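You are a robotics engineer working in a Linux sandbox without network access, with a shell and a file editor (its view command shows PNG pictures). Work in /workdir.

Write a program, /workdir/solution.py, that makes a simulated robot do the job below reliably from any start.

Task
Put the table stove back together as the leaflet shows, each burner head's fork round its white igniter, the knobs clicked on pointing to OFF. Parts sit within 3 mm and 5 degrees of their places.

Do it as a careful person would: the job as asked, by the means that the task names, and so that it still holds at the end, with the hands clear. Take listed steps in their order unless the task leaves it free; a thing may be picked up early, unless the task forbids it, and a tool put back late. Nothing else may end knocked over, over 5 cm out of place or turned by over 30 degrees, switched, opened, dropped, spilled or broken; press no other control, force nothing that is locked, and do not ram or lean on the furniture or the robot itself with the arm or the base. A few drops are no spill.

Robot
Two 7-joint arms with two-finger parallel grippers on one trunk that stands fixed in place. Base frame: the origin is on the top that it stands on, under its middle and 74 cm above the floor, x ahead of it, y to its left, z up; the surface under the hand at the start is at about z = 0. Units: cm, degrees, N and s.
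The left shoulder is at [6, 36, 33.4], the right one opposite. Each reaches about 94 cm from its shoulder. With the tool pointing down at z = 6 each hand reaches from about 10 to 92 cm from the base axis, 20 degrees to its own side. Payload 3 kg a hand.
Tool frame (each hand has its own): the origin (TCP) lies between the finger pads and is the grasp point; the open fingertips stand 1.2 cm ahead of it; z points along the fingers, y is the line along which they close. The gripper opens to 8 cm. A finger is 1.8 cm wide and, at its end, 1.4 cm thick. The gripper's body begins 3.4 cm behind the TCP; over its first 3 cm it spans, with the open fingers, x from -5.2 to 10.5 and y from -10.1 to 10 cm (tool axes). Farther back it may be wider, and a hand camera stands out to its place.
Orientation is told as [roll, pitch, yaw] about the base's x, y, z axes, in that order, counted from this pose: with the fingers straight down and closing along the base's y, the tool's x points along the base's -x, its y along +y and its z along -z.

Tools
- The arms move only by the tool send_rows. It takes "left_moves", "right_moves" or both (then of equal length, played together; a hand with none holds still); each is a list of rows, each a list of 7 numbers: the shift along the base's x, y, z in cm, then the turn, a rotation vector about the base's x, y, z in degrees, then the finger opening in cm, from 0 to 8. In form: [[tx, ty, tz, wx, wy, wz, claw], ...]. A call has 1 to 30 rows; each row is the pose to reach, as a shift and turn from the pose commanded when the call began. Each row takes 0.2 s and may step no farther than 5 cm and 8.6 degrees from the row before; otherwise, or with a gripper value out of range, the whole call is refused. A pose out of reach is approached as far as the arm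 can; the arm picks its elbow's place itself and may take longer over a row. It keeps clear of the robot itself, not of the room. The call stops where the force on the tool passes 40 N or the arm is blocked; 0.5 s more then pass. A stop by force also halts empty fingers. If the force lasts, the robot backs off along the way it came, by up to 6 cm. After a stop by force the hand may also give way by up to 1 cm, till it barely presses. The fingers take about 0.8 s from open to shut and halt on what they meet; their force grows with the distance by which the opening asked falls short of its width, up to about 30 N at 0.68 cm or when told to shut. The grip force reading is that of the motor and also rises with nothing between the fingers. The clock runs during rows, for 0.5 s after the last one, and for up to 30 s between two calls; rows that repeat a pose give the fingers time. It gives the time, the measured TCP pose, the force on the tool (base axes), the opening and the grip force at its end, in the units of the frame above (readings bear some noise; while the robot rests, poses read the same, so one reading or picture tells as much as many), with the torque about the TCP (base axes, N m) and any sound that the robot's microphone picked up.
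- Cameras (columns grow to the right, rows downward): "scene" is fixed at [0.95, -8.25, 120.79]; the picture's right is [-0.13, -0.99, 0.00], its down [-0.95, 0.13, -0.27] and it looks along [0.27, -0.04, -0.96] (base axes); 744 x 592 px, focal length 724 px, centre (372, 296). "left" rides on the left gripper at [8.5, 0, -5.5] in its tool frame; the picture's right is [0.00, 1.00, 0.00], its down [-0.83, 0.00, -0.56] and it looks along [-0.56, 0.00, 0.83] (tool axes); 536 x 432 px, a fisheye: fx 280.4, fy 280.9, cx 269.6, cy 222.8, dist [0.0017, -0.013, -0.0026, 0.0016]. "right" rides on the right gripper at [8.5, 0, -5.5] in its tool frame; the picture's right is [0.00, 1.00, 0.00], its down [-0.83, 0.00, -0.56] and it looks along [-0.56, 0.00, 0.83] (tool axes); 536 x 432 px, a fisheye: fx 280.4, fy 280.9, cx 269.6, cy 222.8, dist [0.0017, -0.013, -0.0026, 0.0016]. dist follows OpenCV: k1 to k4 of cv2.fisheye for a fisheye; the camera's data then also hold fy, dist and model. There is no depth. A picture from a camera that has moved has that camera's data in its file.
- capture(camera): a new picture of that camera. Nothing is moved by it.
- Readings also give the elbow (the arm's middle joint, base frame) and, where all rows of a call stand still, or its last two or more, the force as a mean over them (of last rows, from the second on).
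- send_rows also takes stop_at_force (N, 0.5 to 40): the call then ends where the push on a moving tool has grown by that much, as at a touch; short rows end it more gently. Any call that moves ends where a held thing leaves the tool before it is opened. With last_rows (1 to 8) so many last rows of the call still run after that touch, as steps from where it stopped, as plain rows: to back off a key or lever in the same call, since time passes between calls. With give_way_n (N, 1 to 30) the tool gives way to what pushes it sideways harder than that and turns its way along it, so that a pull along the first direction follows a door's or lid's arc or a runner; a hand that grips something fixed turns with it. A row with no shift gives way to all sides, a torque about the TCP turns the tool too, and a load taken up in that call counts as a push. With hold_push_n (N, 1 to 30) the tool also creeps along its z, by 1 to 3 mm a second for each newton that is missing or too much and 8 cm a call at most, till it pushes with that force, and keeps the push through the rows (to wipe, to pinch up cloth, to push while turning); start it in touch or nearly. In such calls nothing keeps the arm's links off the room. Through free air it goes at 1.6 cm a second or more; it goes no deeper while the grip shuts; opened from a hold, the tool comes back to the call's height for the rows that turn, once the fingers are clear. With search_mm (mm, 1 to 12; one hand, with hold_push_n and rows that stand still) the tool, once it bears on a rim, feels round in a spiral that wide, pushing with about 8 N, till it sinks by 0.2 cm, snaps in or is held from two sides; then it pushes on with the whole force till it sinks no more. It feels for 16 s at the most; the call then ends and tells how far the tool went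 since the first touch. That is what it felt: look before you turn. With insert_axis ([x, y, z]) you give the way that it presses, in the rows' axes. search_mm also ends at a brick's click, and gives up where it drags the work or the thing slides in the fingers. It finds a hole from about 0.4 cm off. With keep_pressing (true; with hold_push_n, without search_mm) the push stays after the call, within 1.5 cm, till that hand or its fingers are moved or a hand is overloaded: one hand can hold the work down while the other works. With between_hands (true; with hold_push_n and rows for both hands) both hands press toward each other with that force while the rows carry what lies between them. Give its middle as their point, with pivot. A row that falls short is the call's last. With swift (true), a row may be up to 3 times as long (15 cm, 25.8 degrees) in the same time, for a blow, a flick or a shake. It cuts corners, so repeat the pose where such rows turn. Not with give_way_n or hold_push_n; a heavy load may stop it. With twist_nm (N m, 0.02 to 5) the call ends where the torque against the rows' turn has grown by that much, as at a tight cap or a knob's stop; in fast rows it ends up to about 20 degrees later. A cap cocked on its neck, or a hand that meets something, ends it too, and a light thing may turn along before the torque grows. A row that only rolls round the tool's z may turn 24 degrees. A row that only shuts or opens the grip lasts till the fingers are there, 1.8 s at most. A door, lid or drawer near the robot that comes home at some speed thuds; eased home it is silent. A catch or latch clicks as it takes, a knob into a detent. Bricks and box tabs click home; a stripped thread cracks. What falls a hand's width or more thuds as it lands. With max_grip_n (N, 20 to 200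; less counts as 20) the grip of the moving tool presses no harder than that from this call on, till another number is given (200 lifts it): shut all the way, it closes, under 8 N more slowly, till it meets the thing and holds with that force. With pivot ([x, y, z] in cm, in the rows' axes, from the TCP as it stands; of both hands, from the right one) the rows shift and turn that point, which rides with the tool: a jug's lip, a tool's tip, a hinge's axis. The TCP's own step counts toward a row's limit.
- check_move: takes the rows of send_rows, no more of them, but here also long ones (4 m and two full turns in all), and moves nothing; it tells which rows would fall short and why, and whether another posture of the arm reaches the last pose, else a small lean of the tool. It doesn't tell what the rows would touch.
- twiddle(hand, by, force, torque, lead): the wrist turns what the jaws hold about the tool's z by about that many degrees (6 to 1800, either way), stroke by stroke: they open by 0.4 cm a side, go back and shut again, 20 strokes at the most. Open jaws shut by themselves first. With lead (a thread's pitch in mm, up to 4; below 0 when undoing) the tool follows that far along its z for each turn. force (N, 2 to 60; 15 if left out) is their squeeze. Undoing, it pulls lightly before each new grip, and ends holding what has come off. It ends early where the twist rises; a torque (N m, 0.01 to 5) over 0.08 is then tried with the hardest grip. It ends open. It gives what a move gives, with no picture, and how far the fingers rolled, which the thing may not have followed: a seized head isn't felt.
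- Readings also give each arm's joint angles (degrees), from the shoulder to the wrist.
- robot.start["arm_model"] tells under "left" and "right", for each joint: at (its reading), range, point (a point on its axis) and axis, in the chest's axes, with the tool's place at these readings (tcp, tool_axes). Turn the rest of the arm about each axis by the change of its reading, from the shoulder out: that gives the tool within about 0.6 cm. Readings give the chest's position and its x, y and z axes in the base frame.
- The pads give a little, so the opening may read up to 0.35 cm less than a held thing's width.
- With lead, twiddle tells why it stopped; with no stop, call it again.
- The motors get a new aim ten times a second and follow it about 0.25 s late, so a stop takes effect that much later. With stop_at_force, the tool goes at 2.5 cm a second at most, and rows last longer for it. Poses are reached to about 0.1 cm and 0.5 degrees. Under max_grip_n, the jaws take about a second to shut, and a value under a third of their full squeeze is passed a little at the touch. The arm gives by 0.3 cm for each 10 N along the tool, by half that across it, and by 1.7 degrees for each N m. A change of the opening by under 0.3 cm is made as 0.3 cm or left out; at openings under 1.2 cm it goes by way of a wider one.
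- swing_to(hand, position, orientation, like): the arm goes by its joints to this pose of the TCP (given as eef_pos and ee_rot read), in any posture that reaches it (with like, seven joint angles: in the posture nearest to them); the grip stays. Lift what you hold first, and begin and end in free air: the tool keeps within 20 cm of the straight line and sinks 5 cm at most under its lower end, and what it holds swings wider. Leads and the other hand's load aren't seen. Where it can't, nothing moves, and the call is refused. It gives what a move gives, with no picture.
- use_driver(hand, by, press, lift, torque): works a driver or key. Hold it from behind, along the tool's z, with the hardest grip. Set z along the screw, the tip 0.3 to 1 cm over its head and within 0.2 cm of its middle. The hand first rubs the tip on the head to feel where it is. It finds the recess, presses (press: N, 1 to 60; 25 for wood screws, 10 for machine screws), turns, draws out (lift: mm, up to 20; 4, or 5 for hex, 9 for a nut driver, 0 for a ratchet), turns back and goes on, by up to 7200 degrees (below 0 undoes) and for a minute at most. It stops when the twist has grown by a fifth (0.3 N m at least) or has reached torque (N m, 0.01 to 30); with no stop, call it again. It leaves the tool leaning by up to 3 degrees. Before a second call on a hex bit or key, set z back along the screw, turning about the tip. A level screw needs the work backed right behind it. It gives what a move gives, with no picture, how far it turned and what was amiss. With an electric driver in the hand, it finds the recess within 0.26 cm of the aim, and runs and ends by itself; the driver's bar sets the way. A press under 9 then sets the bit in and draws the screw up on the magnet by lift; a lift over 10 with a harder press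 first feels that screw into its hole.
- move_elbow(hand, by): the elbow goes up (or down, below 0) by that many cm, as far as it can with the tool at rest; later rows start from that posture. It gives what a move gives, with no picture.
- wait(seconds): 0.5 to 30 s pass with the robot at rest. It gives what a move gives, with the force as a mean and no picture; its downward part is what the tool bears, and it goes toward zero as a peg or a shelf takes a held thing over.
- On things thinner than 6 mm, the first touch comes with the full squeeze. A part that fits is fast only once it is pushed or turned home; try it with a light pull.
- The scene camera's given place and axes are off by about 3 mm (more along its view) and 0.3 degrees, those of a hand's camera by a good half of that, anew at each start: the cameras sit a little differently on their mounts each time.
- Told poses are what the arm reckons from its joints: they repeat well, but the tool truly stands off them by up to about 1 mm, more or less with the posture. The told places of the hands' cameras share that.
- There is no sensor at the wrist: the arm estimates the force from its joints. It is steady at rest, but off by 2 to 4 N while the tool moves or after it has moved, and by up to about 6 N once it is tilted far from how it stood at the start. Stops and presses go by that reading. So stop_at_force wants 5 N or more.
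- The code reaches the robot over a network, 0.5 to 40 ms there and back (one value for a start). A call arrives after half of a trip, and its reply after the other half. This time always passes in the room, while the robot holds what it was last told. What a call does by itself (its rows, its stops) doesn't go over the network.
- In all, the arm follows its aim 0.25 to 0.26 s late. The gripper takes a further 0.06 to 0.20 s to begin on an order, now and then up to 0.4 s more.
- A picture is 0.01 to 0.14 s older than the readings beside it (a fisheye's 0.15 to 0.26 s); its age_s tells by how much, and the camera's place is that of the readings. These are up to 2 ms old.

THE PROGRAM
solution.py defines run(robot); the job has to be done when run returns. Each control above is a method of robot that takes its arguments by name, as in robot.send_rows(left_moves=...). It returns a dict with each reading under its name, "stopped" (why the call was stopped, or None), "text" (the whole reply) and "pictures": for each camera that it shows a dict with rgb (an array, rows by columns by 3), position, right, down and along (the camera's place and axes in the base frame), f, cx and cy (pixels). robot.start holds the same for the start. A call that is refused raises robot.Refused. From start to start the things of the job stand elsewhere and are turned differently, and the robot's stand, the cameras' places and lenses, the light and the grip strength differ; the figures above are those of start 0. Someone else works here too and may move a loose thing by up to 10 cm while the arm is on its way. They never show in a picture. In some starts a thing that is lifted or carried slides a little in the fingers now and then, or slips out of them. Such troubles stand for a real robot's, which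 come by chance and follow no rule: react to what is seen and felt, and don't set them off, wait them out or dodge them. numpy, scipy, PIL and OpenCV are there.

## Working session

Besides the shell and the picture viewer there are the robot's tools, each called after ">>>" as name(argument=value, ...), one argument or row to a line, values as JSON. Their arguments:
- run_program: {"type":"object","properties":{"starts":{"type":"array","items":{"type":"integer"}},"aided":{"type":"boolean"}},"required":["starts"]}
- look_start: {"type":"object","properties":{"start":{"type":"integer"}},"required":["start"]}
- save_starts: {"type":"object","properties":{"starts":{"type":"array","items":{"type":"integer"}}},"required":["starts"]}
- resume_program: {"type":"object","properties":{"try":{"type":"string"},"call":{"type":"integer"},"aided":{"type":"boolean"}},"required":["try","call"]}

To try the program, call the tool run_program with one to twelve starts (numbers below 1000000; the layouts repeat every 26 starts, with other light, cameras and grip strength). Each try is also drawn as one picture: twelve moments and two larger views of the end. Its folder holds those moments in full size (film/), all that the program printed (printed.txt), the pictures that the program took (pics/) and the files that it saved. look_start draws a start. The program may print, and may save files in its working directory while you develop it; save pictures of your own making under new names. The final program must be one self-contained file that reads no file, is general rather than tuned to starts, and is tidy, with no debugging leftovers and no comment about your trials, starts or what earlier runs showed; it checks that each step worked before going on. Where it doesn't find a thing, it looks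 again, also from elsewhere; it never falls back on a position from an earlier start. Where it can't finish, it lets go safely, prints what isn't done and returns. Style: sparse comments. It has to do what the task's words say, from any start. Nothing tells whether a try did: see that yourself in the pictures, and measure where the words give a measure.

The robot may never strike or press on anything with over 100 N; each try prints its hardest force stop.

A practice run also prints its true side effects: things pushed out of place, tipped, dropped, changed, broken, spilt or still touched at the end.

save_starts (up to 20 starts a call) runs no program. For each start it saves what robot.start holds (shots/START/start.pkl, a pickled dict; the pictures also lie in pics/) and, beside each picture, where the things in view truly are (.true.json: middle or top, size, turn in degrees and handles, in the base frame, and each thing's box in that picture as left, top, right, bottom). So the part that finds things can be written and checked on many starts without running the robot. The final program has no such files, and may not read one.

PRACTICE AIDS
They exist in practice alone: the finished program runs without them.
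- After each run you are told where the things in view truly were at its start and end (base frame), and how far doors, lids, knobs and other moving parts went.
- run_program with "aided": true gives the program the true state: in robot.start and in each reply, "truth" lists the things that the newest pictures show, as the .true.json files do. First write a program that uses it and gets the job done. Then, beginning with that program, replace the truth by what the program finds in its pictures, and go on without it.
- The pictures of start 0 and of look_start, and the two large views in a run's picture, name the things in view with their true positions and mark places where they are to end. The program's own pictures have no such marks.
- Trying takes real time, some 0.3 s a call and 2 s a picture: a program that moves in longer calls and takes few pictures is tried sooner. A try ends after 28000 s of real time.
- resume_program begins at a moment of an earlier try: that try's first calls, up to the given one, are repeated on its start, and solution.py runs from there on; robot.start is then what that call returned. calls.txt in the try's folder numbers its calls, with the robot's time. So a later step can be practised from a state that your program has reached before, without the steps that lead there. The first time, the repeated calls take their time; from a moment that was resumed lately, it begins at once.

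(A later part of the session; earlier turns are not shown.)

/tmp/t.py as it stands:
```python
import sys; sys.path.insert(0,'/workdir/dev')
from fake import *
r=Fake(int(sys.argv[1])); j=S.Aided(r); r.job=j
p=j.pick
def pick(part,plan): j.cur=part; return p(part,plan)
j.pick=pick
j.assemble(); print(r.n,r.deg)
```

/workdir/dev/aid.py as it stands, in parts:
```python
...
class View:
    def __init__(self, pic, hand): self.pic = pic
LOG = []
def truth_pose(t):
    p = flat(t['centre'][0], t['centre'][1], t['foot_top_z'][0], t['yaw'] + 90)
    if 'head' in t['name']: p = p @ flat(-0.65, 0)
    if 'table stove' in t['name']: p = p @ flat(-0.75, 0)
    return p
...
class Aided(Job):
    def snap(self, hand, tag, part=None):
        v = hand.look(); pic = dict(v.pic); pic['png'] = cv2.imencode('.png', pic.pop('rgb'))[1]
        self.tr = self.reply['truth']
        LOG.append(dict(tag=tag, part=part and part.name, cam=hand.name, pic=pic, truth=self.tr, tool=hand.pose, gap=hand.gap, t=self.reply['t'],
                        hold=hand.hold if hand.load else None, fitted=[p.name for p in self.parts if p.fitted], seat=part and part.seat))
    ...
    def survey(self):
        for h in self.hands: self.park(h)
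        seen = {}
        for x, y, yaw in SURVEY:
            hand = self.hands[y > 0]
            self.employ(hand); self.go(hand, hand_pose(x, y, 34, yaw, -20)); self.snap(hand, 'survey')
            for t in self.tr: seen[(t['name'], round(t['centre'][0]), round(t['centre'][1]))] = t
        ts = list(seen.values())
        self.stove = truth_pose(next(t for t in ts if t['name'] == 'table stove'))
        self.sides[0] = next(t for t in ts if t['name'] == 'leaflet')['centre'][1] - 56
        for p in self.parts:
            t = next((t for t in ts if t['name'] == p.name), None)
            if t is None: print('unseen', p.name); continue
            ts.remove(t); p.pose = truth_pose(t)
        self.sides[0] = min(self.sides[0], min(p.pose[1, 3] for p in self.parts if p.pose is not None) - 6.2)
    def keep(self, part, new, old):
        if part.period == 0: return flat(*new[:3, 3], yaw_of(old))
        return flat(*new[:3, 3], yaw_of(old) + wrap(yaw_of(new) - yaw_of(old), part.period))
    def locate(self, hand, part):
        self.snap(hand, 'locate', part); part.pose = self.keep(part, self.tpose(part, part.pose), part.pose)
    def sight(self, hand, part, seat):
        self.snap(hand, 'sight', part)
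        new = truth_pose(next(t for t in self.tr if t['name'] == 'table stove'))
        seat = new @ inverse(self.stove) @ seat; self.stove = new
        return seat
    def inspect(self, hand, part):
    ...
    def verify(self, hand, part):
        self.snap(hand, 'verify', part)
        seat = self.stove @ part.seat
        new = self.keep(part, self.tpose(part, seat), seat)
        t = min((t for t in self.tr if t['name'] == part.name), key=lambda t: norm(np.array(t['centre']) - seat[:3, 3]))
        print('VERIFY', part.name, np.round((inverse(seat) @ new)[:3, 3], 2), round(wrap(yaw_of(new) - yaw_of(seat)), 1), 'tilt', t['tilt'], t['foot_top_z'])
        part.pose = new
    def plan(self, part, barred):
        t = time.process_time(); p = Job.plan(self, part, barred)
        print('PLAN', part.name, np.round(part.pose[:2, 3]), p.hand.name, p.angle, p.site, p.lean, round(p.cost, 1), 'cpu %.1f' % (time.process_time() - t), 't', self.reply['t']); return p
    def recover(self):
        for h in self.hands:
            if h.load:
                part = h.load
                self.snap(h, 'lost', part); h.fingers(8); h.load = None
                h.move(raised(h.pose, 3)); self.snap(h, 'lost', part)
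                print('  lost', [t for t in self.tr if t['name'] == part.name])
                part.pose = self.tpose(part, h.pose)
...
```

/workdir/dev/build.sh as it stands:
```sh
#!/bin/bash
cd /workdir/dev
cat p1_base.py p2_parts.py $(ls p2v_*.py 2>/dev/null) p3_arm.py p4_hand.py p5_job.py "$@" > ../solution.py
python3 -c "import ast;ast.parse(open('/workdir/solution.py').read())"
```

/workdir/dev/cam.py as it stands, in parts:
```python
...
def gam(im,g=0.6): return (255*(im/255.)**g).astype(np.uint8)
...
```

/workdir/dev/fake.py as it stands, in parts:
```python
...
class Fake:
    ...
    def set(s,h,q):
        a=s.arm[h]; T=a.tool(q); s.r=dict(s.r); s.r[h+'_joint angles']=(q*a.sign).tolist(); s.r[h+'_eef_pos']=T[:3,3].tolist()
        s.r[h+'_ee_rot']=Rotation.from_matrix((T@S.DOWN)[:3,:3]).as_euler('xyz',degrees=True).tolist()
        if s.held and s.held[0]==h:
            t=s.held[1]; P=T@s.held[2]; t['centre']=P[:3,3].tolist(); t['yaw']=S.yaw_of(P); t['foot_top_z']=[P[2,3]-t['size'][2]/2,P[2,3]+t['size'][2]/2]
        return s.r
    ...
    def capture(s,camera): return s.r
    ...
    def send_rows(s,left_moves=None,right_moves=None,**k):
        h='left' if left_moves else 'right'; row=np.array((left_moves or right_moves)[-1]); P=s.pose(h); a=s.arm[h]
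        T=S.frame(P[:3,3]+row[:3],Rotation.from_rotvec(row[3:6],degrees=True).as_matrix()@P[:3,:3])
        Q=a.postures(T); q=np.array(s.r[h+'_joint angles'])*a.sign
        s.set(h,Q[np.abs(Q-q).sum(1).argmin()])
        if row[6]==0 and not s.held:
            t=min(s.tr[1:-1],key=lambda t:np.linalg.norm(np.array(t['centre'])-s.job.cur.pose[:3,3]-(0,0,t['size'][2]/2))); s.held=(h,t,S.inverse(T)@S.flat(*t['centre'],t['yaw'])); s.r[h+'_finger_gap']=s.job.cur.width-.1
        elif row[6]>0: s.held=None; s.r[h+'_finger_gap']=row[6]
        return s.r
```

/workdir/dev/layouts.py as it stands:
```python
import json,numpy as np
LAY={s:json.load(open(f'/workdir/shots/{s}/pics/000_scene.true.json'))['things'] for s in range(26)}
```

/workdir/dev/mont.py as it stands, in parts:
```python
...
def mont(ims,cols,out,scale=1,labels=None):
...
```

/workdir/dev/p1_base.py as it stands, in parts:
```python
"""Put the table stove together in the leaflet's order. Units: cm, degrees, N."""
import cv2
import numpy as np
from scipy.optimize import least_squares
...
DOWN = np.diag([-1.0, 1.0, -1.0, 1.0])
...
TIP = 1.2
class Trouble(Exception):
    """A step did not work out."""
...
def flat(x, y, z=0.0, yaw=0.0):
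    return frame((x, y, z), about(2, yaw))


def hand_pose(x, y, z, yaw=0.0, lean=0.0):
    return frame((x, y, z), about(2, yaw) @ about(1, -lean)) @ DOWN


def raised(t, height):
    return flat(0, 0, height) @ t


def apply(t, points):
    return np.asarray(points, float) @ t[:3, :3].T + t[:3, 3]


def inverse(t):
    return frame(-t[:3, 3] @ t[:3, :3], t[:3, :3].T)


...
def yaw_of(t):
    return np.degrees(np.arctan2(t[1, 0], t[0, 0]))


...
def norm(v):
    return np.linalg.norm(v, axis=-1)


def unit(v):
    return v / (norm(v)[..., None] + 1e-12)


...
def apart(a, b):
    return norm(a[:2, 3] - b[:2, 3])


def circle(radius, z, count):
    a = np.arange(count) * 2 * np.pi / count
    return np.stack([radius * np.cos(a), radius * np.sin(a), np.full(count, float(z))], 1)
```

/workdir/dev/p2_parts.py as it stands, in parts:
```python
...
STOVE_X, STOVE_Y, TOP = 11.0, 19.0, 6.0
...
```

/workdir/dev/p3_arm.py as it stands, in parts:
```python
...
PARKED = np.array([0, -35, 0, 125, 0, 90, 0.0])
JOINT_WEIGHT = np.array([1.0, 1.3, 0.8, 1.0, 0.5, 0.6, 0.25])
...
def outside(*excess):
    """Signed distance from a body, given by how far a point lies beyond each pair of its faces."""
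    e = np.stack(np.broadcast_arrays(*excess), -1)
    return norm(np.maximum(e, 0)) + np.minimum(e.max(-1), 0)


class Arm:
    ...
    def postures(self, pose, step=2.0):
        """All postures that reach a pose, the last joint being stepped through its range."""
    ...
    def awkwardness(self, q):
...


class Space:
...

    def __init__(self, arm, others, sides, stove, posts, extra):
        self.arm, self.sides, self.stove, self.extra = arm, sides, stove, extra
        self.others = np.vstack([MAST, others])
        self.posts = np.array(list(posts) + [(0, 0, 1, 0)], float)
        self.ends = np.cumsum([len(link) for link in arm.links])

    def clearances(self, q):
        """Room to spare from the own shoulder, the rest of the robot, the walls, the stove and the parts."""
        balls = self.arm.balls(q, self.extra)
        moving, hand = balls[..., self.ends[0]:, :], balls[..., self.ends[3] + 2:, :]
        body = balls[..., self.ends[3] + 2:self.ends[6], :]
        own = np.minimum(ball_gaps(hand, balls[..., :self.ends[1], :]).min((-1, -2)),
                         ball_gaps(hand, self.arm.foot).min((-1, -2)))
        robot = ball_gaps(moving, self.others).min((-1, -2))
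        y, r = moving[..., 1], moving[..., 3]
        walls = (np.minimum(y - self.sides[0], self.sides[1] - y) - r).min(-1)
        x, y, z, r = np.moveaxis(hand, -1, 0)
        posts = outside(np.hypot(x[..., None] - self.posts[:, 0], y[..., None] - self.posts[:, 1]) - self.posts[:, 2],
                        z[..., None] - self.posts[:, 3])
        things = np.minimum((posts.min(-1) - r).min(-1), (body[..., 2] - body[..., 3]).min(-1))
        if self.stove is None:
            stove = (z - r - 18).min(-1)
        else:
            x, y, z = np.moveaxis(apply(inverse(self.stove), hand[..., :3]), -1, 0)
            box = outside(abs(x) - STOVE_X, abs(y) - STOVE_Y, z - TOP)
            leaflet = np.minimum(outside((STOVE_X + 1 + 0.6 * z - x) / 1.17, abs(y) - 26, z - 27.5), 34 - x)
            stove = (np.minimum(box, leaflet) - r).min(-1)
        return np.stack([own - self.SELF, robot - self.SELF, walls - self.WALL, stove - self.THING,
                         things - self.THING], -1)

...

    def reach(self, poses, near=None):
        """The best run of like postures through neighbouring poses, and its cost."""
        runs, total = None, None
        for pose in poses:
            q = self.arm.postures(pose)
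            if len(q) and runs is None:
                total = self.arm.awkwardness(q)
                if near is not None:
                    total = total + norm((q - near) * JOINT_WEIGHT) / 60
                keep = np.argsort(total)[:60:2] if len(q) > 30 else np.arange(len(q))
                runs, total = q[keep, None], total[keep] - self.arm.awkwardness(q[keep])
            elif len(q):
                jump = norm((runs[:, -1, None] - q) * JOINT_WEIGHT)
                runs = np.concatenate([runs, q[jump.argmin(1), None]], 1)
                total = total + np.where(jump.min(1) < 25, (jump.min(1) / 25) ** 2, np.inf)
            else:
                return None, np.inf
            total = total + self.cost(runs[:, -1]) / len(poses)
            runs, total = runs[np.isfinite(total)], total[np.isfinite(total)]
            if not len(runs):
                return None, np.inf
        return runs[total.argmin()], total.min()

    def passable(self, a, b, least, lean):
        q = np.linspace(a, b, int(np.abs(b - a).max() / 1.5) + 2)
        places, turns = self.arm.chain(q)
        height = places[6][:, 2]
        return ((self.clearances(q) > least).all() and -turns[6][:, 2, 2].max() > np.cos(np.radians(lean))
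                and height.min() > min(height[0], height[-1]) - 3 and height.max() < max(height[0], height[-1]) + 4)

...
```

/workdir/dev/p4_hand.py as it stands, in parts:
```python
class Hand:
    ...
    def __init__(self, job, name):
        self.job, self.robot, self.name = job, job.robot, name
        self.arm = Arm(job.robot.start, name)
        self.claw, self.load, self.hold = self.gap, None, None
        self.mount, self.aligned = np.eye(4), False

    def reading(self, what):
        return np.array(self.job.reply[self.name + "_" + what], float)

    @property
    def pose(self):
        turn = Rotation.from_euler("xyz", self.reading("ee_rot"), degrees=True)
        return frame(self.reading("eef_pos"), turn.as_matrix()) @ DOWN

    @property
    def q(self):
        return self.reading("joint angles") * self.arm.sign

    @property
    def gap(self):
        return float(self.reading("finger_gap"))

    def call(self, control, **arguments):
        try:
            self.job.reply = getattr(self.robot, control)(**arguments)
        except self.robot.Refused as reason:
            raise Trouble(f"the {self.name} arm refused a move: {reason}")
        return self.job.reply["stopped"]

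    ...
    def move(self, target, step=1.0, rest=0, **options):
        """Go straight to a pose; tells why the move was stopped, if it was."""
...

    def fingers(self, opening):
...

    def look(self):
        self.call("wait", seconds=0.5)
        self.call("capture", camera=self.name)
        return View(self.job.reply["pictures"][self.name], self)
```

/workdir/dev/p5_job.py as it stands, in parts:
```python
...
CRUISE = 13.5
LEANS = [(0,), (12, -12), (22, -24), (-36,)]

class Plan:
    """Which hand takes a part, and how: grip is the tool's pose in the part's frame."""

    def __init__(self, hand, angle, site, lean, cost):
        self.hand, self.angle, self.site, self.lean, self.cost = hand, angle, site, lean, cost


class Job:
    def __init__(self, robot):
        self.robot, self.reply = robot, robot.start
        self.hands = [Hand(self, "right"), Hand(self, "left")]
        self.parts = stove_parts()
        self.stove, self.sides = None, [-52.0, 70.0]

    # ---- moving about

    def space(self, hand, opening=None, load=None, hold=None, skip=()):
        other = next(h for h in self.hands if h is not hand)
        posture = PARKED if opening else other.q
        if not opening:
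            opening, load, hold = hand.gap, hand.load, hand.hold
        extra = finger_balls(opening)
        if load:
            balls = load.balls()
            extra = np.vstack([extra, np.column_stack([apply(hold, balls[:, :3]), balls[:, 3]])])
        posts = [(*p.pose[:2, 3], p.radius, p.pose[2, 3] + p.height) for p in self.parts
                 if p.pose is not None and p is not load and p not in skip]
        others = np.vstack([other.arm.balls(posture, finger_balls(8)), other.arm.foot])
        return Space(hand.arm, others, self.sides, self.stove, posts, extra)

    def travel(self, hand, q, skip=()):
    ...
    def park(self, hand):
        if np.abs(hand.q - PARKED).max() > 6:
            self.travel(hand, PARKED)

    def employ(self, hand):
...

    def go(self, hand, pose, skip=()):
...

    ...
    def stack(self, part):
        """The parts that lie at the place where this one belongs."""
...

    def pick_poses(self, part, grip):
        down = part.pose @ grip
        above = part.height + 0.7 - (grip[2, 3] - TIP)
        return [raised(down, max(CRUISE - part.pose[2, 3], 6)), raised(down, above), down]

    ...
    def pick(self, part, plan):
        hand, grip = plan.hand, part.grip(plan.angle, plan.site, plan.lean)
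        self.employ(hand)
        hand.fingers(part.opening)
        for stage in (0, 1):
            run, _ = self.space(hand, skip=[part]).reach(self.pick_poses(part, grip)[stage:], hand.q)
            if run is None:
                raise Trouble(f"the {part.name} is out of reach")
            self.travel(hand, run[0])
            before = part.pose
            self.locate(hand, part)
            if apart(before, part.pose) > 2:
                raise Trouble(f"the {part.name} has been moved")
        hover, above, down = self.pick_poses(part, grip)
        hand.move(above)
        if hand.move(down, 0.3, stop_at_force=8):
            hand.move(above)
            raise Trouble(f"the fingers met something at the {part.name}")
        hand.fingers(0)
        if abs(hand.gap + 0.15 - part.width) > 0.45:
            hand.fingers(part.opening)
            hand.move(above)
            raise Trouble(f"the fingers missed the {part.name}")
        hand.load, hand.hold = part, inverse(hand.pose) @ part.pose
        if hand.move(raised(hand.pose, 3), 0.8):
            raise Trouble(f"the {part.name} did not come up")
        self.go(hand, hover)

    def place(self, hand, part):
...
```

```bash
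cd /workdir; python3 - <<'E'
import sys; sys.path.insert(0,'dev')
from layouts import LAY
import numpy as np
for s in range(26):
    st,lf=LAY[s][0],LAY[s][-1]
    ys=[t['centre'][1] for t in LAY[s][1:-1]]
    print(s,st['centre'][:2],st['yaw'],lf['centre'],lf['size'],lf['yaw'],min(ys),max(ys))
E
python3 - <<'E'
import sys; sys.path.insert(0,'/workdir/dev')
import pickle,numpy as np
from cam import *; from mont import mont
L=pickle.load(open('/workdir/runs/004_start1/log.pkl','rb'))
print([(e['tag'],e['cam'],e['pic']['position'].round().tolist()) for e in L])
mont([gam(e['pic']['rgb'][::-1,::-1],.7) for e in L[:6]],3,'/tmp/a.png',1)
E
```

```text
0 [42.4, -6.1] -92.0 [67.2, -7.9, 13.3] [42.0, 19.3, 26.5] -91.0 -61.2 41.6
1 [41.8, 2.0] -90.0 [65.8, -0.7, 13.3] [42.0, 19.3, 26.5] -88.0 -51.2 53.1
2 [41.8, 2.0] -90.0 [66.1, 6.0, 13.3] [42.0, 19.3, 26.5] -88.0 -43.0 54.4
3 [41.8, -8.0] -90.0 [67.4, -8.0, 13.3] [42.0, 19.3, 26.5] -90.0 -58.5 32.3
4 [43.3, -0.3] -88.0 [67.6, 0.1, 13.3] [42.0, 19.3, 26.5] -90.0 -49.0 49.8
5 [43.6, 2.6] -90.0 [67.4, 2.0, 13.3] [42.0, 19.3, 26.5] -90.0 -50.1 49.9
6 [41.9, 2.7] -93.0 [66.1, 1.9, 13.3] [42.0, 19.3, 26.5] -90.0 -44.5 50.7
7 [44.0, 3.5] -90.0 [67.4, 2.0, 13.3] [42.0, 19.3, 26.5] -90.0 -46.9 50.8
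8 [43.7, -9.3] -90.0 [67.4, -8.0, 13.3] [42.0, 19.3, 26.5] -90.0 -51.6 44.2
9 [36.5, 4.0] -90.0 [59.7, 4.7, 13.3] [42.0, 19.3, 26.5] -90.0 -39.4 57.0
10 [43.3, -18.8] -87.0 [67.4, -18.0, 13.3] [42.0, 19.3, 26.5] -90.0 -66.3 30.8
11 [42.2, 1.3] -96.0 [67.6, -0.4, 13.3] [42.0, 19.3, 26.5] -90.0 -45.4 48.1
12 [41.8, -8.0] -90.0 [66.1, -8.5, 13.3] [42.0, 19.3, 26.5] -90.0 -58.8 44.9
13 [43.4, -6.6] -87.0 [67.4, -8.0, 13.3] [42.0, 19.3, 26.5] -90.0 -49.6 42.2
14 [41.8, -7.8] -91.0 [67.0, -7.4, 13.3] [42.0, 19.3, 26.5] -88.0 -53.6 42.6
15 [43.8, 3.0] -89.0 [67.4, 2.0, 13.3] [42.0, 19.3, 26.5] -90.0 -51.2 53.9
16 [44.1, 0.3] -90.0 [67.4, 3.6, 13.3] [42.0, 19.3, 26.5] -89.0 -51.2 48.7
17 [43.8, 1.2] -89.0 [67.5, 1.4, 13.3] [42.0, 19.3, 26.5] -90.0 -49.7 54.2
18 [43.0, -0.3] -92.0 [67.4, 2.0, 13.3] [42.0, 19.3, 26.5] -90.0 -50.3 49.4
19 [43.2, -8.2] -88.0 [67.4, -8.0, 13.3] [42.0, 19.3, 26.5] -90.0 -48.9 41.8
20 [34.7, 7.5] -92.0 [60.1, 3.3, 13.3] [42.0, 19.3, 26.5] -88.0 -40.1 57.6
21 [43.6, -16.6] -88.0 [67.6, -16.8, 13.3] [42.0, 19.3, 26.5] -90.0 -69.6 33.6
22 [40.5, 0.2] -92.0 [67.3, 2.9, 13.3] [42.0, 19.3, 26.5] -89.0 -40.5 54.3
23 [41.3, 2.5] -88.0 [65.8, 2.6, 13.3] [42.0, 19.3, 26.5] -90.0 -47.7 53.8
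24 [40.9, -20.5] -93.0 [66.6, -17.8, 13.3] [42.0, 19.3, 26.5] -89.0 -71.8 25.9
25 [41.8, 2.0] -90.0 [66.1, 1.6, 13.3] [42.0, 19.3, 26.5] -93.0 -43.2 55.0
[('whole', 'left', [41.0, -1.0, 34.0]), ('leaf20_15', 'left', [58.0, 15.0, 30.0]), ('leaf20_5', 'left', [58.0, 4.0, 30.0]), ('leaf20_-5', 'left', [58.0, -6.0, 30.0]), ('leaf20_-15', 'left', [58.0, -16.0, 30.0]), ('leaf12.5_15', 'left', [53.0, 14.0, 22.0]), ('leaf12.5_5', 'left', [53.0, 4.0, 22.0]), ('leaf12.5_-5', 'left', [53.0, -6.0, 22.0]), ('leaf12.5_-15', 'left', [53.0, -16.0, 22.0]), ('leafb_-10', 'left', [49.0, -11.0, 19.0]), ('leafb_10', 'left', [49.0, 9.0, 19.0]), ('stove', 'left', [37.0, 2.0, 36.0]), ('stove3_9.5_10', 'left', [42.0, 12.0, 22.0]), ('stove3_9.5_45', 'left', [34.0, 11.0, 18.0]), ('stove3_-9.5_10', 'left', [42.0, -7.0, 22.0]), ('stove3_-9.5_45', 'left', [34.0, -7.0, 18.0]), ('stove-8_0_10', 'left', [31.0, 2.0, 22.0]), ('stove-8_0_45', 'left', [23.0, 2.0, 18.0])]
```

```bash
cd /workdir; python3 - <<'E'
import re
s=open('dev/p3_arm.py').read()
s=s.replace('''    def __init__(self, arm, others, sides, stove, posts, extra):
        self.arm, self.sides, self.stove, self.extra = arm, sides, stove, extra
''','''    def __init__(self, arm, others, sides, stove, leaflet, posts, extra):
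        self.arm, self.sides, self.stove, self.leaflet, self.extra = arm, sides, stove, leaflet, extra
''')
s=s.replace('''            leaflet = np.minimum(outside((STOVE_X + 1 + 0.6 * z - x) / 1.17, abs(y) - 26, z - 27.5), 34 - x)
            stove = (np.minimum(box, leaflet) - r).min(-1)
''','''            x, y, z = np.moveaxis(apply(inverse(self.leaflet), hand[..., :3]), -1, 0)
            leaflet = np.minimum(outside((0.68 * z - x - 0.5) / 1.2, abs(y) - 21.5, z - 27), 19 - x)
            stove = (np.minimum(box, leaflet) - r).min(-1)
''')
open('dev/p3_arm.py','w').write(s)
s=open('dev/p5_job.py').read()
s=s.replace("self.stove, self.sides = None, [-52.0, 70.0]","self.stove, self.leaflet, self.sides = None, None, [-52.0, 90.0]")
s=s.replace("self.sides, self.stove, posts","self.sides, self.stove, self.leaflet, posts")
s=s.replace('''        for stage in (0, 1):
            run, _ = self.space(hand, skip=[part]).reach(self.pick_poses(part, grip)[stage:], hand.q)
            if run is None:
                raise Trouble(f"the {part.name} is out of reach")
            self.travel(hand, run[0])
''','''        for stage in (0, 1):
            run, _ = self.space(hand, part.opening, skip=[part]).reach(self.pick_poses(part, grip), hand.q)
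            if run is None:
                raise Trouble(f"the {part.name} is out of reach")
            self.travel(hand, run[stage])
''')
s=s.replace("        self.go(hand, hover)\n","        self.travel(hand, run[0])\n")
open('dev/p5_job.py','w').write(s)
s=open('dev/aid.py').read()
s=s.replace("self.sides[0] = next(t for t in ts if t['name'] == 'leaflet')['centre'][1] - 56","lf = next(t for t in ts if t['name'] == 'leaflet'); self.leaflet = truth_pose(lf) @ flat(-9.65, 0); self.sides[0] = lf['centre'][1] - 57")
open('dev/aid.py','w').write(s)
E
cat > dev/surv.py <<'E'
def run(robot):
    try:
        j = Aided(robot); j.survey()
        # close views of the stove, as for aligning the cameras
        for hand in j.hands:
            j.employ(hand)
            for x, y, z, yaw in ((-3, 0, 24, 0), (2, 4, 16, -90 * hand.arm.side), (2, -4, 16, 90 * hand.arm.side)):
                y *= hand.arm.side
                j.go(hand, j.stove @ hand_pose(x, y, z, yaw, 0)); j.snap(hand, 'stove')
    finally:
        pickle.dump(LOG, open('log.pkl', 'wb'))
E
dev/build.sh aid.py; cd /tmp; time python3 /tmp/t.py 2 | grep -v "^   \|in hand\|VERIFY" | cut -c1-150
```

```text
PLAN large drip pan [22. 34.] right 225 0 0 4.7 cpu 0.6 t 0.0
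PLAN small drip pan [ 32. -33.] left 135 1 0 3.9 cpu 1.5 t 0.0
PLAN large burner head [38. 54.] left 165 0 0 6.8 cpu 1.7 t 0.0
no way to grip the small burner head
no way to grip the small burner head
no way to grip the small burner head
no way to grip the small burner head
PLAN large flame crown [ 15. -17.] left 90 0 0 1.9 cpu 0.5 t 0.0
PLAN small flame crown [16. 13.] right 270 0 0 4.0 cpu 0.5 t 0.0
PLAN large burner cap [53. 48.] left 255 0 -12 3.7 cpu 2.1 t 0.0
PLAN small burner cap [ 58. -43.] right 45 0 0 3.4 cpu 0.3 t 0.0
PLAN large pan support [41. 33.] right 0 0 0 2.2 cpu 0.3 t 0.0
PLAN small pan support [ 61. -30.] right 180 0 0 1.6 cpu 0.1 t 0.0
PLAN coffee pot ring [24. -7.] left 165 0 0 6.7 cpu 1.7 t 0.0
the coffee pot ring is out of reach
PLAN coffee pot ring [24. -7.] left 30 0 -36 7.1 cpu 2.6 t 0.0
PLAN gas knob [23. 10.] right 210 0 0 3.8 cpu 0.6 t 0.0
PLAN gas knob [ 30. -23.] left 0 0 0 4.3 cpu 0.4 t 0.0
77 3711.9477250643977
real	0m24.050s
user	0m23.705s
sys	0m0.537s
```

```bash
cd /workdir; python3 - <<'E'
import sys; sys.path.insert(0,'dev')
from layouts import LAY
for t in LAY[2]: print(t['name'],t['centre'],t['yaw'])
E
dev/build.sh aid.py surv.py
```

```text
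table stove [41.8, 2.0, 4.0] -90.0
large drip pan [21.6, 34.4, 0.7] -126.0
large burner head [37.1, 54.4, 0.9] 49.0
large flame crown [14.6, -16.7, 0.6] -91.0
large burner cap [52.7, 48.4, 0.7] 17.0
large pan support [41.3, 32.9, 2.6] -89.0
small drip pan [31.9, -33.4, 0.7] -13.0
small burner head [43.6, -21.6, 0.9] 78.0
small flame crown [16.2, 12.8, 0.6] 117.0
small burner cap [57.9, -43.0, 0.7] 137.0
small pan support [61.0, -30.0, 2.6] 2.0
coffee pot ring [24.4, -7.4, 0.6] 87.0
gas knob [23.0, 10.3, 1.4] 58.0
gas knob [29.7, -22.6, 1.4] -57.0
leaflet [66.1, 6.0, 13.3] -88.0
```

>>> run_program(
  starts=[0,1],
  aided=true,
)

```text
start 0: the program crashed; ended at 7 s after 5 calls; force stops 0; side effects: none; picture: runs/008_start0/film.png
truly, at the start (base frame, cm): table stove middle [42.4, -6.1, 4.0], turned -92.0 degrees; large drip pan middle [12.2, 17.1, 0.7], turned -132.0 degrees; large burner head middle [38.6, 41.6, 0.9], turned -65.0 degrees; large flame crown middle [45.0, -39.8, 0.6], turned -4.0 degrees; large burner cap middle [52.0, 36.7, 0.7], turned 11.0 degrees; large pan support middle [52.7, 23.4, 2.6], turned -174.0 degrees; small drip pan middle [28.1, -51.1, 0.7], turned 109.0 degrees; small burner head middle [57.1, -61.2, 0.9], turned 167.0 degrees; small flame crown middle [22.6, -20.2, 0.6], turned 88.0 degrees; small burner cap middle [49.0, -29.8, 0.7], turned 84.0 degrees; small pan support middle [63.3, -38.6, 2.6], turned -4.0 degrees; coffee pot ring middle [23.0, -29.6, 0.6], turned -96.0 degrees; gas knob middle [12.2, -12.2, 1.4], turned 127.0 degrees; gas knob middle [37.0, -36.2, 1.4], turned 57.0 degrees; leaflet middle [67.2, -7.9, 13.3], turned -91.0 degrees
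truly, at the end (base frame, cm): table stove middle [42.4, -6.1, 4.0], turned -92.0 degrees; large drip pan middle [12.2, 17.1, 0.7], turned -132.0 degrees; large burner head middle [38.6, 41.6, 0.9], turned -65.0 degrees; large flame crown middle [45.0, -39.8, 0.6], turned -4.0 degrees; large burner cap middle [52.0, 36.7, 0.7], turned 11.0 degrees; large pan support middle [52.7, 23.4, 2.6], turned -174.0 degrees; small drip pan middle [28.1, -51.1, 0.7], turned 109.0 degrees; small burner head middle [57.1, -61.2, 0.9], turned 167.0 degrees; small flame crown middle [22.6, -20.2, 0.6], turned 88.0 degrees; small burner cap middle [49.0, -29.8, 0.7], turned 84.0 degrees; small pan support middle [63.3, -38.6, 2.6], turned -4.0 degrees; coffee pot ring middle [23.0, -29.6, 0.6], turned -96.0 degrees; gas knob middle [12.2, -12.2, 1.4], turned 127.0 degrees; gas knob middle [37.0, -36.2, 1.4], turned 57.0 degrees
Traceback (most recent call last):
  File "solution.py", line 730, in run
    j = Aided(robot); j.survey()
                      ~~~~~~~~^^
  File "solution.py", line 668, in survey
    self.employ(hand); self.go(hand, hand_pose(x, y, 34, yaw, -20)); self.snap(hand, 'survey')
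                                                                     ~~~~~~~~~^^^^^^^^^^^^^^^^
  File "solution.py", line 657, in snap
    LOG.append(dict(tag=tag, part=part and part.name, cam=hand.name, pic=pic, truth=self.tr, tool=hand.pose, gap=hand.gap, t=self.reply['t'],
                                                                                                  ^^^^^^^^^
  File "solution.py", line 406, in pose
    turn = Rotation.from_euler("xyz", self.reading("ee_rot"), degrees=True)
                                      ~~~~~~~~~~~~^^^^^^^^^^
  File "solution.py", line 402, in reading
    return np.array(self.job.reply[self.name + "_" + what], float)
                    ~~~~~~~~~~~~~~^^^^^^^^^^^^^^^^^^^^^^^^
KeyError: 'left_ee_rot'

start 1: the program crashed; ended at 7 s after 5 calls; force stops 0; side effects: none; picture: runs/008_start1/film.png
truly, at the start (base frame, cm): table stove middle [41.8, 2.0, 4.0], turned -90.0 degrees; large drip pan middle [28.9, 33.3, 0.7], turned 108.0 degrees; large burner head middle [28.2, 52.2, 0.9], turned 56.0 degrees; large flame crown middle [24.4, -2.2, 0.6], turned -178.0 degrees; large burner cap middle [47.0, 53.1, 0.7], turned -171.0 degrees; large pan support middle [50.3, 34.7, 2.6], turned -104.0 degrees; small drip pan middle [29.9, -27.9, 0.7], turned -122.0 degrees; small burner head middle [36.5, -51.2, 0.9], turned 96.0 degrees; small flame crown middle [14.1, 9.2, 0.6], turned 151.0 degrees; small burner cap middle [39.0, -43.0, 0.7], turned -84.0 degrees; small pan support middle [54.4, -35.9, 2.6], turned 112.0 degrees; coffee pot ring middle [12.4, -7.0, 0.6], turned 160.0 degrees; gas knob middle [22.4, 14.9, 1.4], turned -124.0 degrees; gas knob middle [17.7, -16.6, 1.4], turned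 -20.0 degrees; leaflet middle [65.8, -0.7, 13.3], turned -88.0 degrees
truly, at the end (base frame, cm): table stove middle [41.8, 2.0, 4.0], turned -90.0 degrees; large drip pan middle [28.9, 33.3, 0.7], turned 108.0 degrees; large burner head middle [28.2, 52.2, 0.9], turned 56.0 degrees; large flame crown middle [24.4, -2.2, 0.6], turned -178.0 degrees; large burner cap middle [47.0, 53.1, 0.7], turned -171.0 degrees; large pan support middle [50.3, 34.7, 2.6], turned -104.0 degrees; small drip pan middle [29.9, -27.9, 0.7], turned -122.0 degrees; small burner head middle [36.5, -51.2, 0.9], turned 96.0 degrees; small flame crown middle [14.1, 9.2, 0.6], turned 151.0 degrees; small burner cap middle [39.0, -43.0, 0.7], turned -84.0 degrees; small pan support middle [54.4, -35.9, 2.6], turned 112.0 degrees; coffee pot ring middle [12.4, -7.0, 0.6], turned 160.0 degrees; gas knob middle [22.4, 14.9, 1.4], turned -124.0 degrees; gas knob middle [17.7, -16.6, 1.4], turned -20.0 degrees
Traceback (most recent call last):
  File "solution.py", line 730, in run
    j = Aided(robot); j.survey()
                      ~~~~~~~~^^
  File "solution.py", line 668, in survey
    self.employ(hand); self.go(hand, hand_pose(x, y, 34, yaw, -20)); self.snap(hand, 'survey')
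                                                                     ~~~~~~~~~^^^^^^^^^^^^^^^^
  File "solution.py", line 657, in snap
    LOG.append(dict(tag=tag, part=part and part.name, cam=hand.name, pic=pic, truth=self.tr, tool=hand.pose, gap=hand.gap, t=self.reply['t'],
                                                                                                  ^^^^^^^^^
  File "solution.py", line 406, in pose
    turn = Rotation.from_euler("xyz", self.reading("ee_rot"), degrees=True)
                                      ~~~~~~~~~~~~^^^^^^^^^^
  File "solution.py", line 402, in reading
    return np.array(self.job.reply[self.name + "_" + what], float)
                    ~~~~~~~~~~~~~~^^^^^^^^^^^^^^^^^^^^^^^^
KeyError: 'left_ee_rot'
```

```bash
cd /workdir; cat > dev/p2_parts.py <<'E'
# ---------------------------------------------------------------- the stove and its parts
# A part's frame has its origin under its middle and x towards its igniter hole, fork or pointer.
# The stove's frame has its origin on the table, x towards its back.

STOVE_X, STOVE_Y, TOP = 11.0, 19.0, 6.0
JET_X, JET_Y, SPINDLE_X, SPINDLE_Y = 2.0, 10.0, -8.0, 3.5
BURNERS = {"large": (2.7, 6.6), "small": (2.0, 5.3)}
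ALL_ROUND = range(0, 360, 15)


class Grip:
    """A way to take a part: the hand is turned by angle, its fingertips meet at site, width apart."""

    def __init__(self, angle, site, width, drawback=0.0):
        self.angle, self.site, self.width, self.drawback = angle, site, width, drawback
        self.opening = min(8.0, max(2.4, width + 1.5))

    def tool(self, lean):
        x, y, z = self.site
        c, s = np.cos(np.radians(lean)), np.sin(np.radians(lean))
        return flat(0, 0, 0, self.angle) @ hand_pose(x - 0.8 * s, y, z + 0.9 * abs(s) + TIP * c, 0, lean)


class Part:
    """period is the least turn that leaves the part as it was (0: any)."""

    def __init__(self, name, kind, radius, height, seat, period, grips):
        self.name, self.kind, self.radius, self.height = name, kind, radius, height
        self.seat, self.period, self.grips = seat, period, grips
        self.pose, self.fitted = None, False

    def balls(self):
        ring = np.vstack([circle(self.radius - 0.9, 0.8, int(self.radius * 3)), [(0, 0, 0.8)]])
        return np.column_stack([ring, np.full(len(ring), 1.1)])


def across(radius, z):
    return [Grip(angle, (0, 0, z), 2 * radius) for angle in ALL_ROUND]


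def stove_parts():
    """The parts in the leaflet's order."""
    parts = []
    for size, side in (("large", 1), ("small", -1)):
        head, pan = BURNERS[size]

        def seat(z, yaw=0):
            return flat(JET_X, side * JET_Y, TOP + z, yaw)

        rim = [Grip(a, (0, s * (pan - 0.12), 0.42), 0.25) for a in ALL_ROUND for s in (1, -1)]
        forked = [Grip(a + b, (0, 0, 0.2), 2 * head, (180 - a) / 90) for a in (180, 0) for b in range(-30, 31, 15)]
        forked += [Grip(s * 90, (0, -s * 0.65, 0.2), 2 * head + 1.3, 3) for s in (1, -1)]
        prong = [Grip(a, (s * (head + 1.6), 0, 4.1), 0.5, s + 1) for a in range(0, 360, 90) for s in (-1, 1)]
        parts += [
            Part(size + " drip pan", "pan", pan, 1.4, seat(0), 360, rim),
            Part(size + " burner head", "head", head + 1.3, 1.8, seat(0.2), 360, forked),
            Part(size + " flame crown", "crown", head + 0.1, 1.2, seat(1.6), 0, across(head + 0.1, 0.2)),
            Part(size + " burner cap", "cap", head + 0.2, 1.4, seat(2.4), 0, across(head + 0.2, 0.45)),
            Part(size + " pan support", "support", pan + 0.9, 5.2, seat(0, 45), 90, prong),
            Part("gas knob", "knob", 1.8, 2.8, flat(SPINDLE_X, side * SPINDLE_Y, TOP + 0.1), 360, across(1.8, 0.3))]
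    parts.append(Part("coffee pot ring", "ring", 2.8, 1.2, seat(4.6), 0, across(2.8, 0.3)))
    order = ["pan", "head", "crown", "cap", "support", "ring", "knob"]
    return sorted(parts, key=lambda part: order.index(part.kind))


E
python3 - <<'E'
s=open('dev/p4_hand.py').read()
s=s.replace('''        self.call("capture", camera=self.name)
        return View(self.job.reply["pictures"][self.name], self)''','''        return View(self.robot.capture(camera=self.name), self)''')
s=s.replace("self.claw, self.load, self.hold = self.gap, None, None","self.claw, self.load, self.grip, self.hold = min(8.0, self.gap), None, None, None")
open('dev/p4_hand.py','w').write(s)
s=open('dev/p3_arm.py').read()
a=s.index("    def reach(self"); b=s.index("    def passable")
s=s[:a]+'''    def reach(self, poses, near=None):
        """The best run of like postures through neighbouring poses, and its cost."""
        runs, total = None, 0.0
        for pose in poses[::-1]:
            q = self.arm.postures(pose)
            if not len(q):
                return None, np.inf
            if runs is None:
                awkward = self.arm.awkwardness(q)
                q = q[awkward < awkward.min() + 6]
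                runs = q[::len(q) // 40 + 1, None]
            else:
                jump = norm((runs[:, :1] - q) * JOINT_WEIGHT)
                runs = np.concatenate([q[jump.argmin(1), None], runs], 1)
                total = total + np.where(jump.min(1) < 30, (jump.min(1) / 30) ** 2, np.inf)
            total = total + self.cost(runs[:, 0]) / len(poses)
            runs, total = runs[np.isfinite(total)], total[np.isfinite(total)]
            if not len(runs):
                return None, np.inf
        if near is not None:
            total = total + norm((runs[:, 0] - near) * JOINT_WEIGHT) / 60
        return runs[total.argmin()], total.min()

'''+s[b:]
open('dev/p3_arm.py','w').write(s)
s=open('dev/p5_job.py').read()
a=s.index("class Plan:"); b=s.index("class Job:")
s=s[:a]+s[b:]
a=s.index("    def pick_poses"); 
s=s[:a]+'''    def pick_poses(self, part, tool):
        down = part.pose @ tool
        above = part.height + 0.7 - (tool[2, 3] - TIP)
        return [raised(down, max(CRUISE - part.pose[2, 3], 6)), raised(down, above), down]

    def place_poses(self, part, seat, tool):
        down = seat @ tool
        aside = np.zeros(3)
        if part.kind == "pan":
            aside = unit((seat - down)[:3, 3] * (1, 1, 0)) * (part.radius + 1.5)
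        return [flat(*aside[:2], 6.5) @ down, raised(down, 2.6), down]

    def seats(self, part, tool):
        """The places on the stove that are alike for this part."""
        if part.period:
            return [self.stove @ part.seat @ flat(0, 0, 0, yaw) for yaw in range(0, 360, part.period)]
        yaws = range(0, 360, 90 if part.kind == "ring" else 30)
        return [self.stove @ part.seat @ flat(0, 0, 0, yaw - yaw_of(tool @ DOWN)) for yaw in yaws]

    def place_run(self, hand, part, grip, tool, near=None):
        space = self.space(hand, grip.opening, skip=self.stack(part) + [part])
        options = [(seat, *space.reach(self.place_poses(part, seat, tool), near)) for seat in self.seats(part, tool)]
        return min(options, key=lambda option: option[2])

    def plan(self, part, barred):
        """The hand, grip and lean that suit both the part's place on the table and its place on the stove."""
        best, least = None, np.inf
        for level, leans in enumerate(LEANS):
            for hand, lean in product(self.hands, leans):
                placing = {}
                for grip in part.grips:
                    if (hand, grip, lean) in barred:
                        continue
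                    space = self.space(hand, grip.opening, skip=self.stack(part) * part.fitted + [part])
                    cost = space.reach(self.pick_poses(part, grip.tool(lean)), hand.q)[1]
                    cost += grip.drawback + 1.5 * level + 0.5 * hand.parked
                    if cost < least:
                        key = grip.site, grip.angle % (part.period or 1)
                        if key not in placing:
                            placing[key] = self.place_run(hand, part, grip, grip.tool(lean))[2]
                        if cost + placing[key] < least:
                            best, least = (hand, grip, lean), cost + placing[key]
            if least < 7 + level:
                break
        if best is None:
            raise Trouble(f"no way to grip the {part.name}")
        return best

    # ---- handling

    def pick(self, part, hand, grip, lean):
        tool = grip.tool(lean)
        self.employ(hand)
        hand.fingers(grip.opening)
        for stage in (0, 1):
            run, _ = self.space(hand, grip.opening, skip=[part]).reach(self.pick_poses(part, tool), hand.q)
            if run is None:
                raise Trouble(f"the {part.name} is out of reach")
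            self.travel(hand, run[stage], skip=[part] * stage)
            before = part.pose
            self.locate(hand, part)
            if apart(before, part.pose) > 2:
                raise Trouble(f"the {part.name} has been moved")
        hover, above, down = self.pick_poses(part, tool)
        hand.move(above)
        if hand.move(down, 0.3, stop_at_force=8):
            hand.move(above)
            raise Trouble(f"the fingers met something at the {part.name}")
        hand.fingers(0)
        if abs(hand.gap + 0.15 - grip.width) > 0.45:
            hand.fingers(grip.opening)
            hand.move(above)
            raise Trouble(f"the fingers missed the {part.name}")
        hand.load, hand.grip, hand.hold = part, grip, inverse(hand.pose) @ part.pose
        if hand.move(raised(hand.pose, 3), 0.8):
            raise Trouble(f"the {part.name} did not come up")
        self.travel(hand, run[0])

    def place(self, hand, part):
        seat, run, cost = self.place_run(hand, part, hand.grip, inverse(hand.hold), hand.q)
        if run is None:
            raise Trouble(f"the {part.name} cannot be brought to its place")
        self.travel(hand, run[0])
        seat = self.sight(hand, part, seat)
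        self.inspect(hand, part)
        hand.move(raised(seat, 2.6) @ inverse(hand.hold), 1.5)
        self.inspect(hand, part)
        down = seat @ inverse(hand.hold)
        hand.move(raised(down, 2.4))
        if part.kind == "knob":
            hand.move(raised(down, -0.2), 0.15, stop_at_force=6)
            hand.move(raised(down, -1.0), 0.1, stop_at_force=22)
        else:
            hand.move(raised(down, -0.4), 0.15, stop_at_force=6)
        hand.fingers(hand.grip.width + 0.8)
        part.pose, part.fitted, hand.load = hand.pose @ hand.hold, True, None
        hand.move(raised(hand.pose, 6.5), 1.2)
        self.verify(hand, part)

    def assemble(self):
        self.survey()
        for part in self.parts:
            barred = set()
            for attempt in range(4):
                try:
                    hand, grip, lean = self.plan(part, barred)
                    self.pick(part, hand, grip, lean)
                    self.place(hand, part)
                    break
                except Trouble as trouble:
                    print(trouble)
                    self.recover()
        for hand in self.hands:
            self.park(hand)


'''
s=s.replace("if np.abs(hand.q - PARKED).max() > 6:","if not hand.parked:")
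open('dev/p5_job.py','w').write(s)
s=open('dev/p4_hand.py').read()
s=s.replace('''    def call(self''','''    @property
    def parked(self):
        return np.abs(self.q - PARKED).max() < 6

    def call(self''')
open('dev/p4_hand.py','w').write(s)
s=open('dev/p1_base.py').read()
s=s.replace('import cv2\n','from itertools import product\n\nimport cv2\n')
open('dev/p1_base.py','w').write(s)
s=open('dev/aid.py').read()
s=s.replace("def __init__(self, pic, hand): self.pic = pic","def __init__(self, r, hand): self.pic = r['pictures'][hand.name]; self.truth = r['truth']")
s=s.replace("self.tr = self.reply['truth']","self.tr = v.truth")
s=s.replace("p.hand.name, p.angle, p.site, p.lean, round(p.cost, 1)","p[0].name, p[1].angle, p[1].site, p[2]")
s=s.replace("""    def keep(self""","""        for hand in self.hands[::-1]:
            self.employ(hand)
            for x, y, z, yaw in ((-3, 0, 24, 0), (2, 4, 17, -90 * hand.arm.side), (2, -4, 17, 90 * hand.arm.side)):
                y *= hand.arm.side
                self.go(hand, self.stove @ hand_pose(x, y, z, yaw, 0)); self.snap(hand, 'stove')
    def keep(self""")
open('dev/aid.py','w').write(s)
s=open('dev/fake.py').read()
s=s.replace("s.job.cur.width","s.job.cur_w")
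open('dev/fake.py','w').write(s)
s=open('/tmp/t.py').read()
s=s.replace("def pick(part,plan): j.cur=part; return p(part,plan)","def pick(part,h,g,l): j.cur=part; j.cur_w=g.width; return p(part,h,g,l)")
open('dev/tfake.py','w').write(s)
E
dev/build.sh aid.py; cd /tmp; time python3 /workdir/dev/tfake.py 2 | grep -v "^   \|in hand\|VERIFY" | cut -c1-150
```

```text
PLAN large drip pan [22. 34.] right 225 (0, 6.4799999999999995, 0.42) 0 cpu 0.6 t 0.0
PLAN small drip pan [ 32. -33.] left 135 (0, -5.18, 0.42) 0 cpu 1.1 t 0.0
PLAN large burner head [38. 54.] left 165 (0, 0, 0.2) 0 cpu 0.2 t 0.0
PLAN small burner head [ 44. -22.] left 90 (0, -0.65, 0.2) -12 cpu 0.5 t 0.0
PLAN large flame crown [ 15. -17.] left 15 (0, 0, 0.2) 0 cpu 0.6 t 0.0
PLAN small flame crown [16. 13.] right 270 (0, 0, 0.2) 0 cpu 0.5 t 0.0
PLAN large burner cap [53. 48.] left 255 (0, 0, 0.45) 0 cpu 0.5 t 0.0
PLAN small burner cap [ 58. -43.] right 60 (0, 0, 0.45) 0 cpu 0.2 t 0.0
PLAN large pan support [41. 33.] right 0 (-4.300000000000001, 0, 4.1) 0 cpu 0.2 t 0.0
PLAN small pan support [ 61. -30.] right 180 (-3.6, 0, 4.1) 0 cpu 0.1 t 0.0
PLAN coffee pot ring [24. -7.] left 165 (0, 0, 0.3) 0 cpu 0.2 t 0.0
PLAN gas knob [23. 10.] right 210 (0, 0, 0.3) 0 cpu 0.3 t 0.0
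PLAN gas knob [ 30. -23.] left 0 (0, 0, 0.3) 0 cpu 0.3 t 0.0
87 4262.555067439699
real	0m9.293s
user	0m9.085s
sys	0m0.253s
```

>>> run_program(
  starts=[2],
  aided=true,
)

```text
start 2: the program ran to its end; ended at 587 s after 491 calls; force stops 0; side effects: none; picture: runs/009_start2/film.png
truly, at the start (base frame, cm): table stove middle [41.8, 2.0, 4.0], turned -90.0 degrees; large drip pan middle [21.6, 34.4, 0.7], turned -126.0 degrees; large burner head middle [37.1, 54.4, 0.9], turned 49.0 degrees; large flame crown middle [14.6, -16.7, 0.6], turned -91.0 degrees; large burner cap middle [52.7, 48.4, 0.7], turned 17.0 degrees; large pan support middle [41.3, 32.9, 2.6], turned -89.0 degrees; small drip pan middle [31.9, -33.4, 0.7], turned -13.0 degrees; small burner head middle [43.6, -21.6, 0.9], turned 78.0 degrees; small flame crown middle [16.2, 12.8, 0.6], turned 117.0 degrees; small burner cap middle [57.9, -43.0, 0.7], turned 137.0 degrees; small pan support middle [61.0, -30.0, 2.6], turned 2.0 degrees; coffee pot ring middle [24.4, -7.4, 0.6], turned 87.0 degrees; gas knob middle [23.0, 10.3, 1.4], turned 58.0 degrees; gas knob middle [29.7, -22.6, 1.4], turned -57.0 degrees; leaflet middle [66.1, 6.0, 13.3], turned -88.0 degrees
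truly, at the end (base frame, cm): table stove middle [41.8, 2.0, 4.0], turned -90.0 degrees; large drip pan middle [43.1, 11.8, 6.7], turned -90.0 degrees; large burner head middle [43.6, 11.7, 7.2], turned -88.0 degrees; large flame crown middle [43.1, 12.1, 8.6], turned -1.0 degrees; large burner cap middle [43.2, 12.2, 9.2], turned -78.0 degrees; large pan support middle [41.3, 32.9, 2.6], turned -89.0 degrees; small drip pan middle [43.0, -8.2, 6.7], turned -90.0 degrees; small burner head middle [43.7, -8.3, 7.2], turned -87.0 degrees; small flame crown middle [43.1, -8.0, 8.5], turned 60.0 degrees; small burner cap middle [43.2, -7.8, 9.2], turned -179.0 degrees; small pan support middle [61.2, -30.0, 2.6], turned 1.0 degrees; coffee pot ring middle [43.1, -7.8, 10.6], turned 105.0 degrees; gas knob middle [33.0, 5.6, 7.5], turned -89.0 degrees; gas knob middle [33.0, -1.6, 7.6], turned -90.0 degrees
165 (0, 0, 0.3) 0 cpu 0.5 t 478.5
    send_rows t 491.8 z 1.45 F [0.9, 0.8, -0.6] gap 7.15 | None | []
  in hand [-0.04 -0.1   0.  ] 0.0 tilt 0 gap 5.37
  in hand [-0.02  0.   -0.04] 0.0 tilt 0 gap 5.37
    send_rows t 505.4 z 11.68 F [1.3, 0.9, -0.7] gap 5.37 | None | []
VERIFY coffee pot ring [ 0.05  0.2  -1.4 ] 0.0 tilt 12 [9.2, 11.9]
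PLAN gas knob [23. 10.] right 210 (0, 0, 0.3) 0 cpu 0.5 t 509.5
    send_rows t 523.7 z 1.57 F [0.1, -0.3, 0.0] gap 5.13 | None | []
  in hand [-0.17 -0.05 -0.1 ] 1.2 tilt 0 gap 3.34
  in hand [-0.03 -0.    0.1 ] 0.0 tilt 0 gap 3.34
    send_rows t 540.5 z 8.79 F [-0.5, -2.4, 2.5] gap 3.34 | stopped in row 11 (right hand): the force on the tool changed by as much as was asked; the commanded pose now lies on the row's line, as far along as the tool got | ["stopped in row 11 (right hand): the force on the tool changed by as much as was asked; the commanded pose now lies on the row's line, as far along as the tool got"]
    send_rows t 545.2 z 7.66 F [0.3, -0.6, -1.2] gap 3.34 | stopped in row 21 (right hand): the force on the tool changed by as much as was asked; the commanded pose now lies on the row's line, as far along as the tool got | ['heard: snap', "stopped in row 21 (right hand): the force on the tool changed by as much as was asked; the commanded pose now lies on the row's line, as far along as the tool got"]
VERIFY gas knob [-0.05  0.1   0.  ] 1.0 tilt 0 [6.1, 8.9]
PLAN gas knob [ 30. -23.] left 255 (0, 0, 0.3) 0 cpu 0.6 t 549.2
    send_rows t 565.4 z 1.46 F [1.1, 0.1, -0.3] gap 5.06 | None | []
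  in hand [-0.03 -0.06  0.01] -0.0 tilt 0 gap 3.56
  in hand [-0.05  0.05  0.04] 0.0 tilt 0 gap 3.56
    send_rows t 578.8 z 8.72 F [0.8, 0.3, 0.5] gap 3.56 | stopped in row 11 (left hand): the force on the tool changed by as much as was asked; the commanded pose now lies on the row's line, as far along as the tool got | ["stopped in row 11 (left hand): the force on the tool changed by as much as was asked; the commanded pose now lies on the row's line, as far along as the tool got"]
    send_rows t 581.3 z 8.70 F [1.2, -0.5, 0.2] gap 3.56 | stopped in row 10 (left hand): the force on the tool changed by as much as was asked; the commanded pose now lies on the row's line, as far along as the tool got | ["stopped in row 10 (left hand): the force on the tool changed by as much as was asked; the commanded pose now lies on the row's line, as far along as the tool got"]
VERIFY gas knob [-0.05 -0.1   0.1 ] 0.0 tilt 0 [6.2, 9.0]
```

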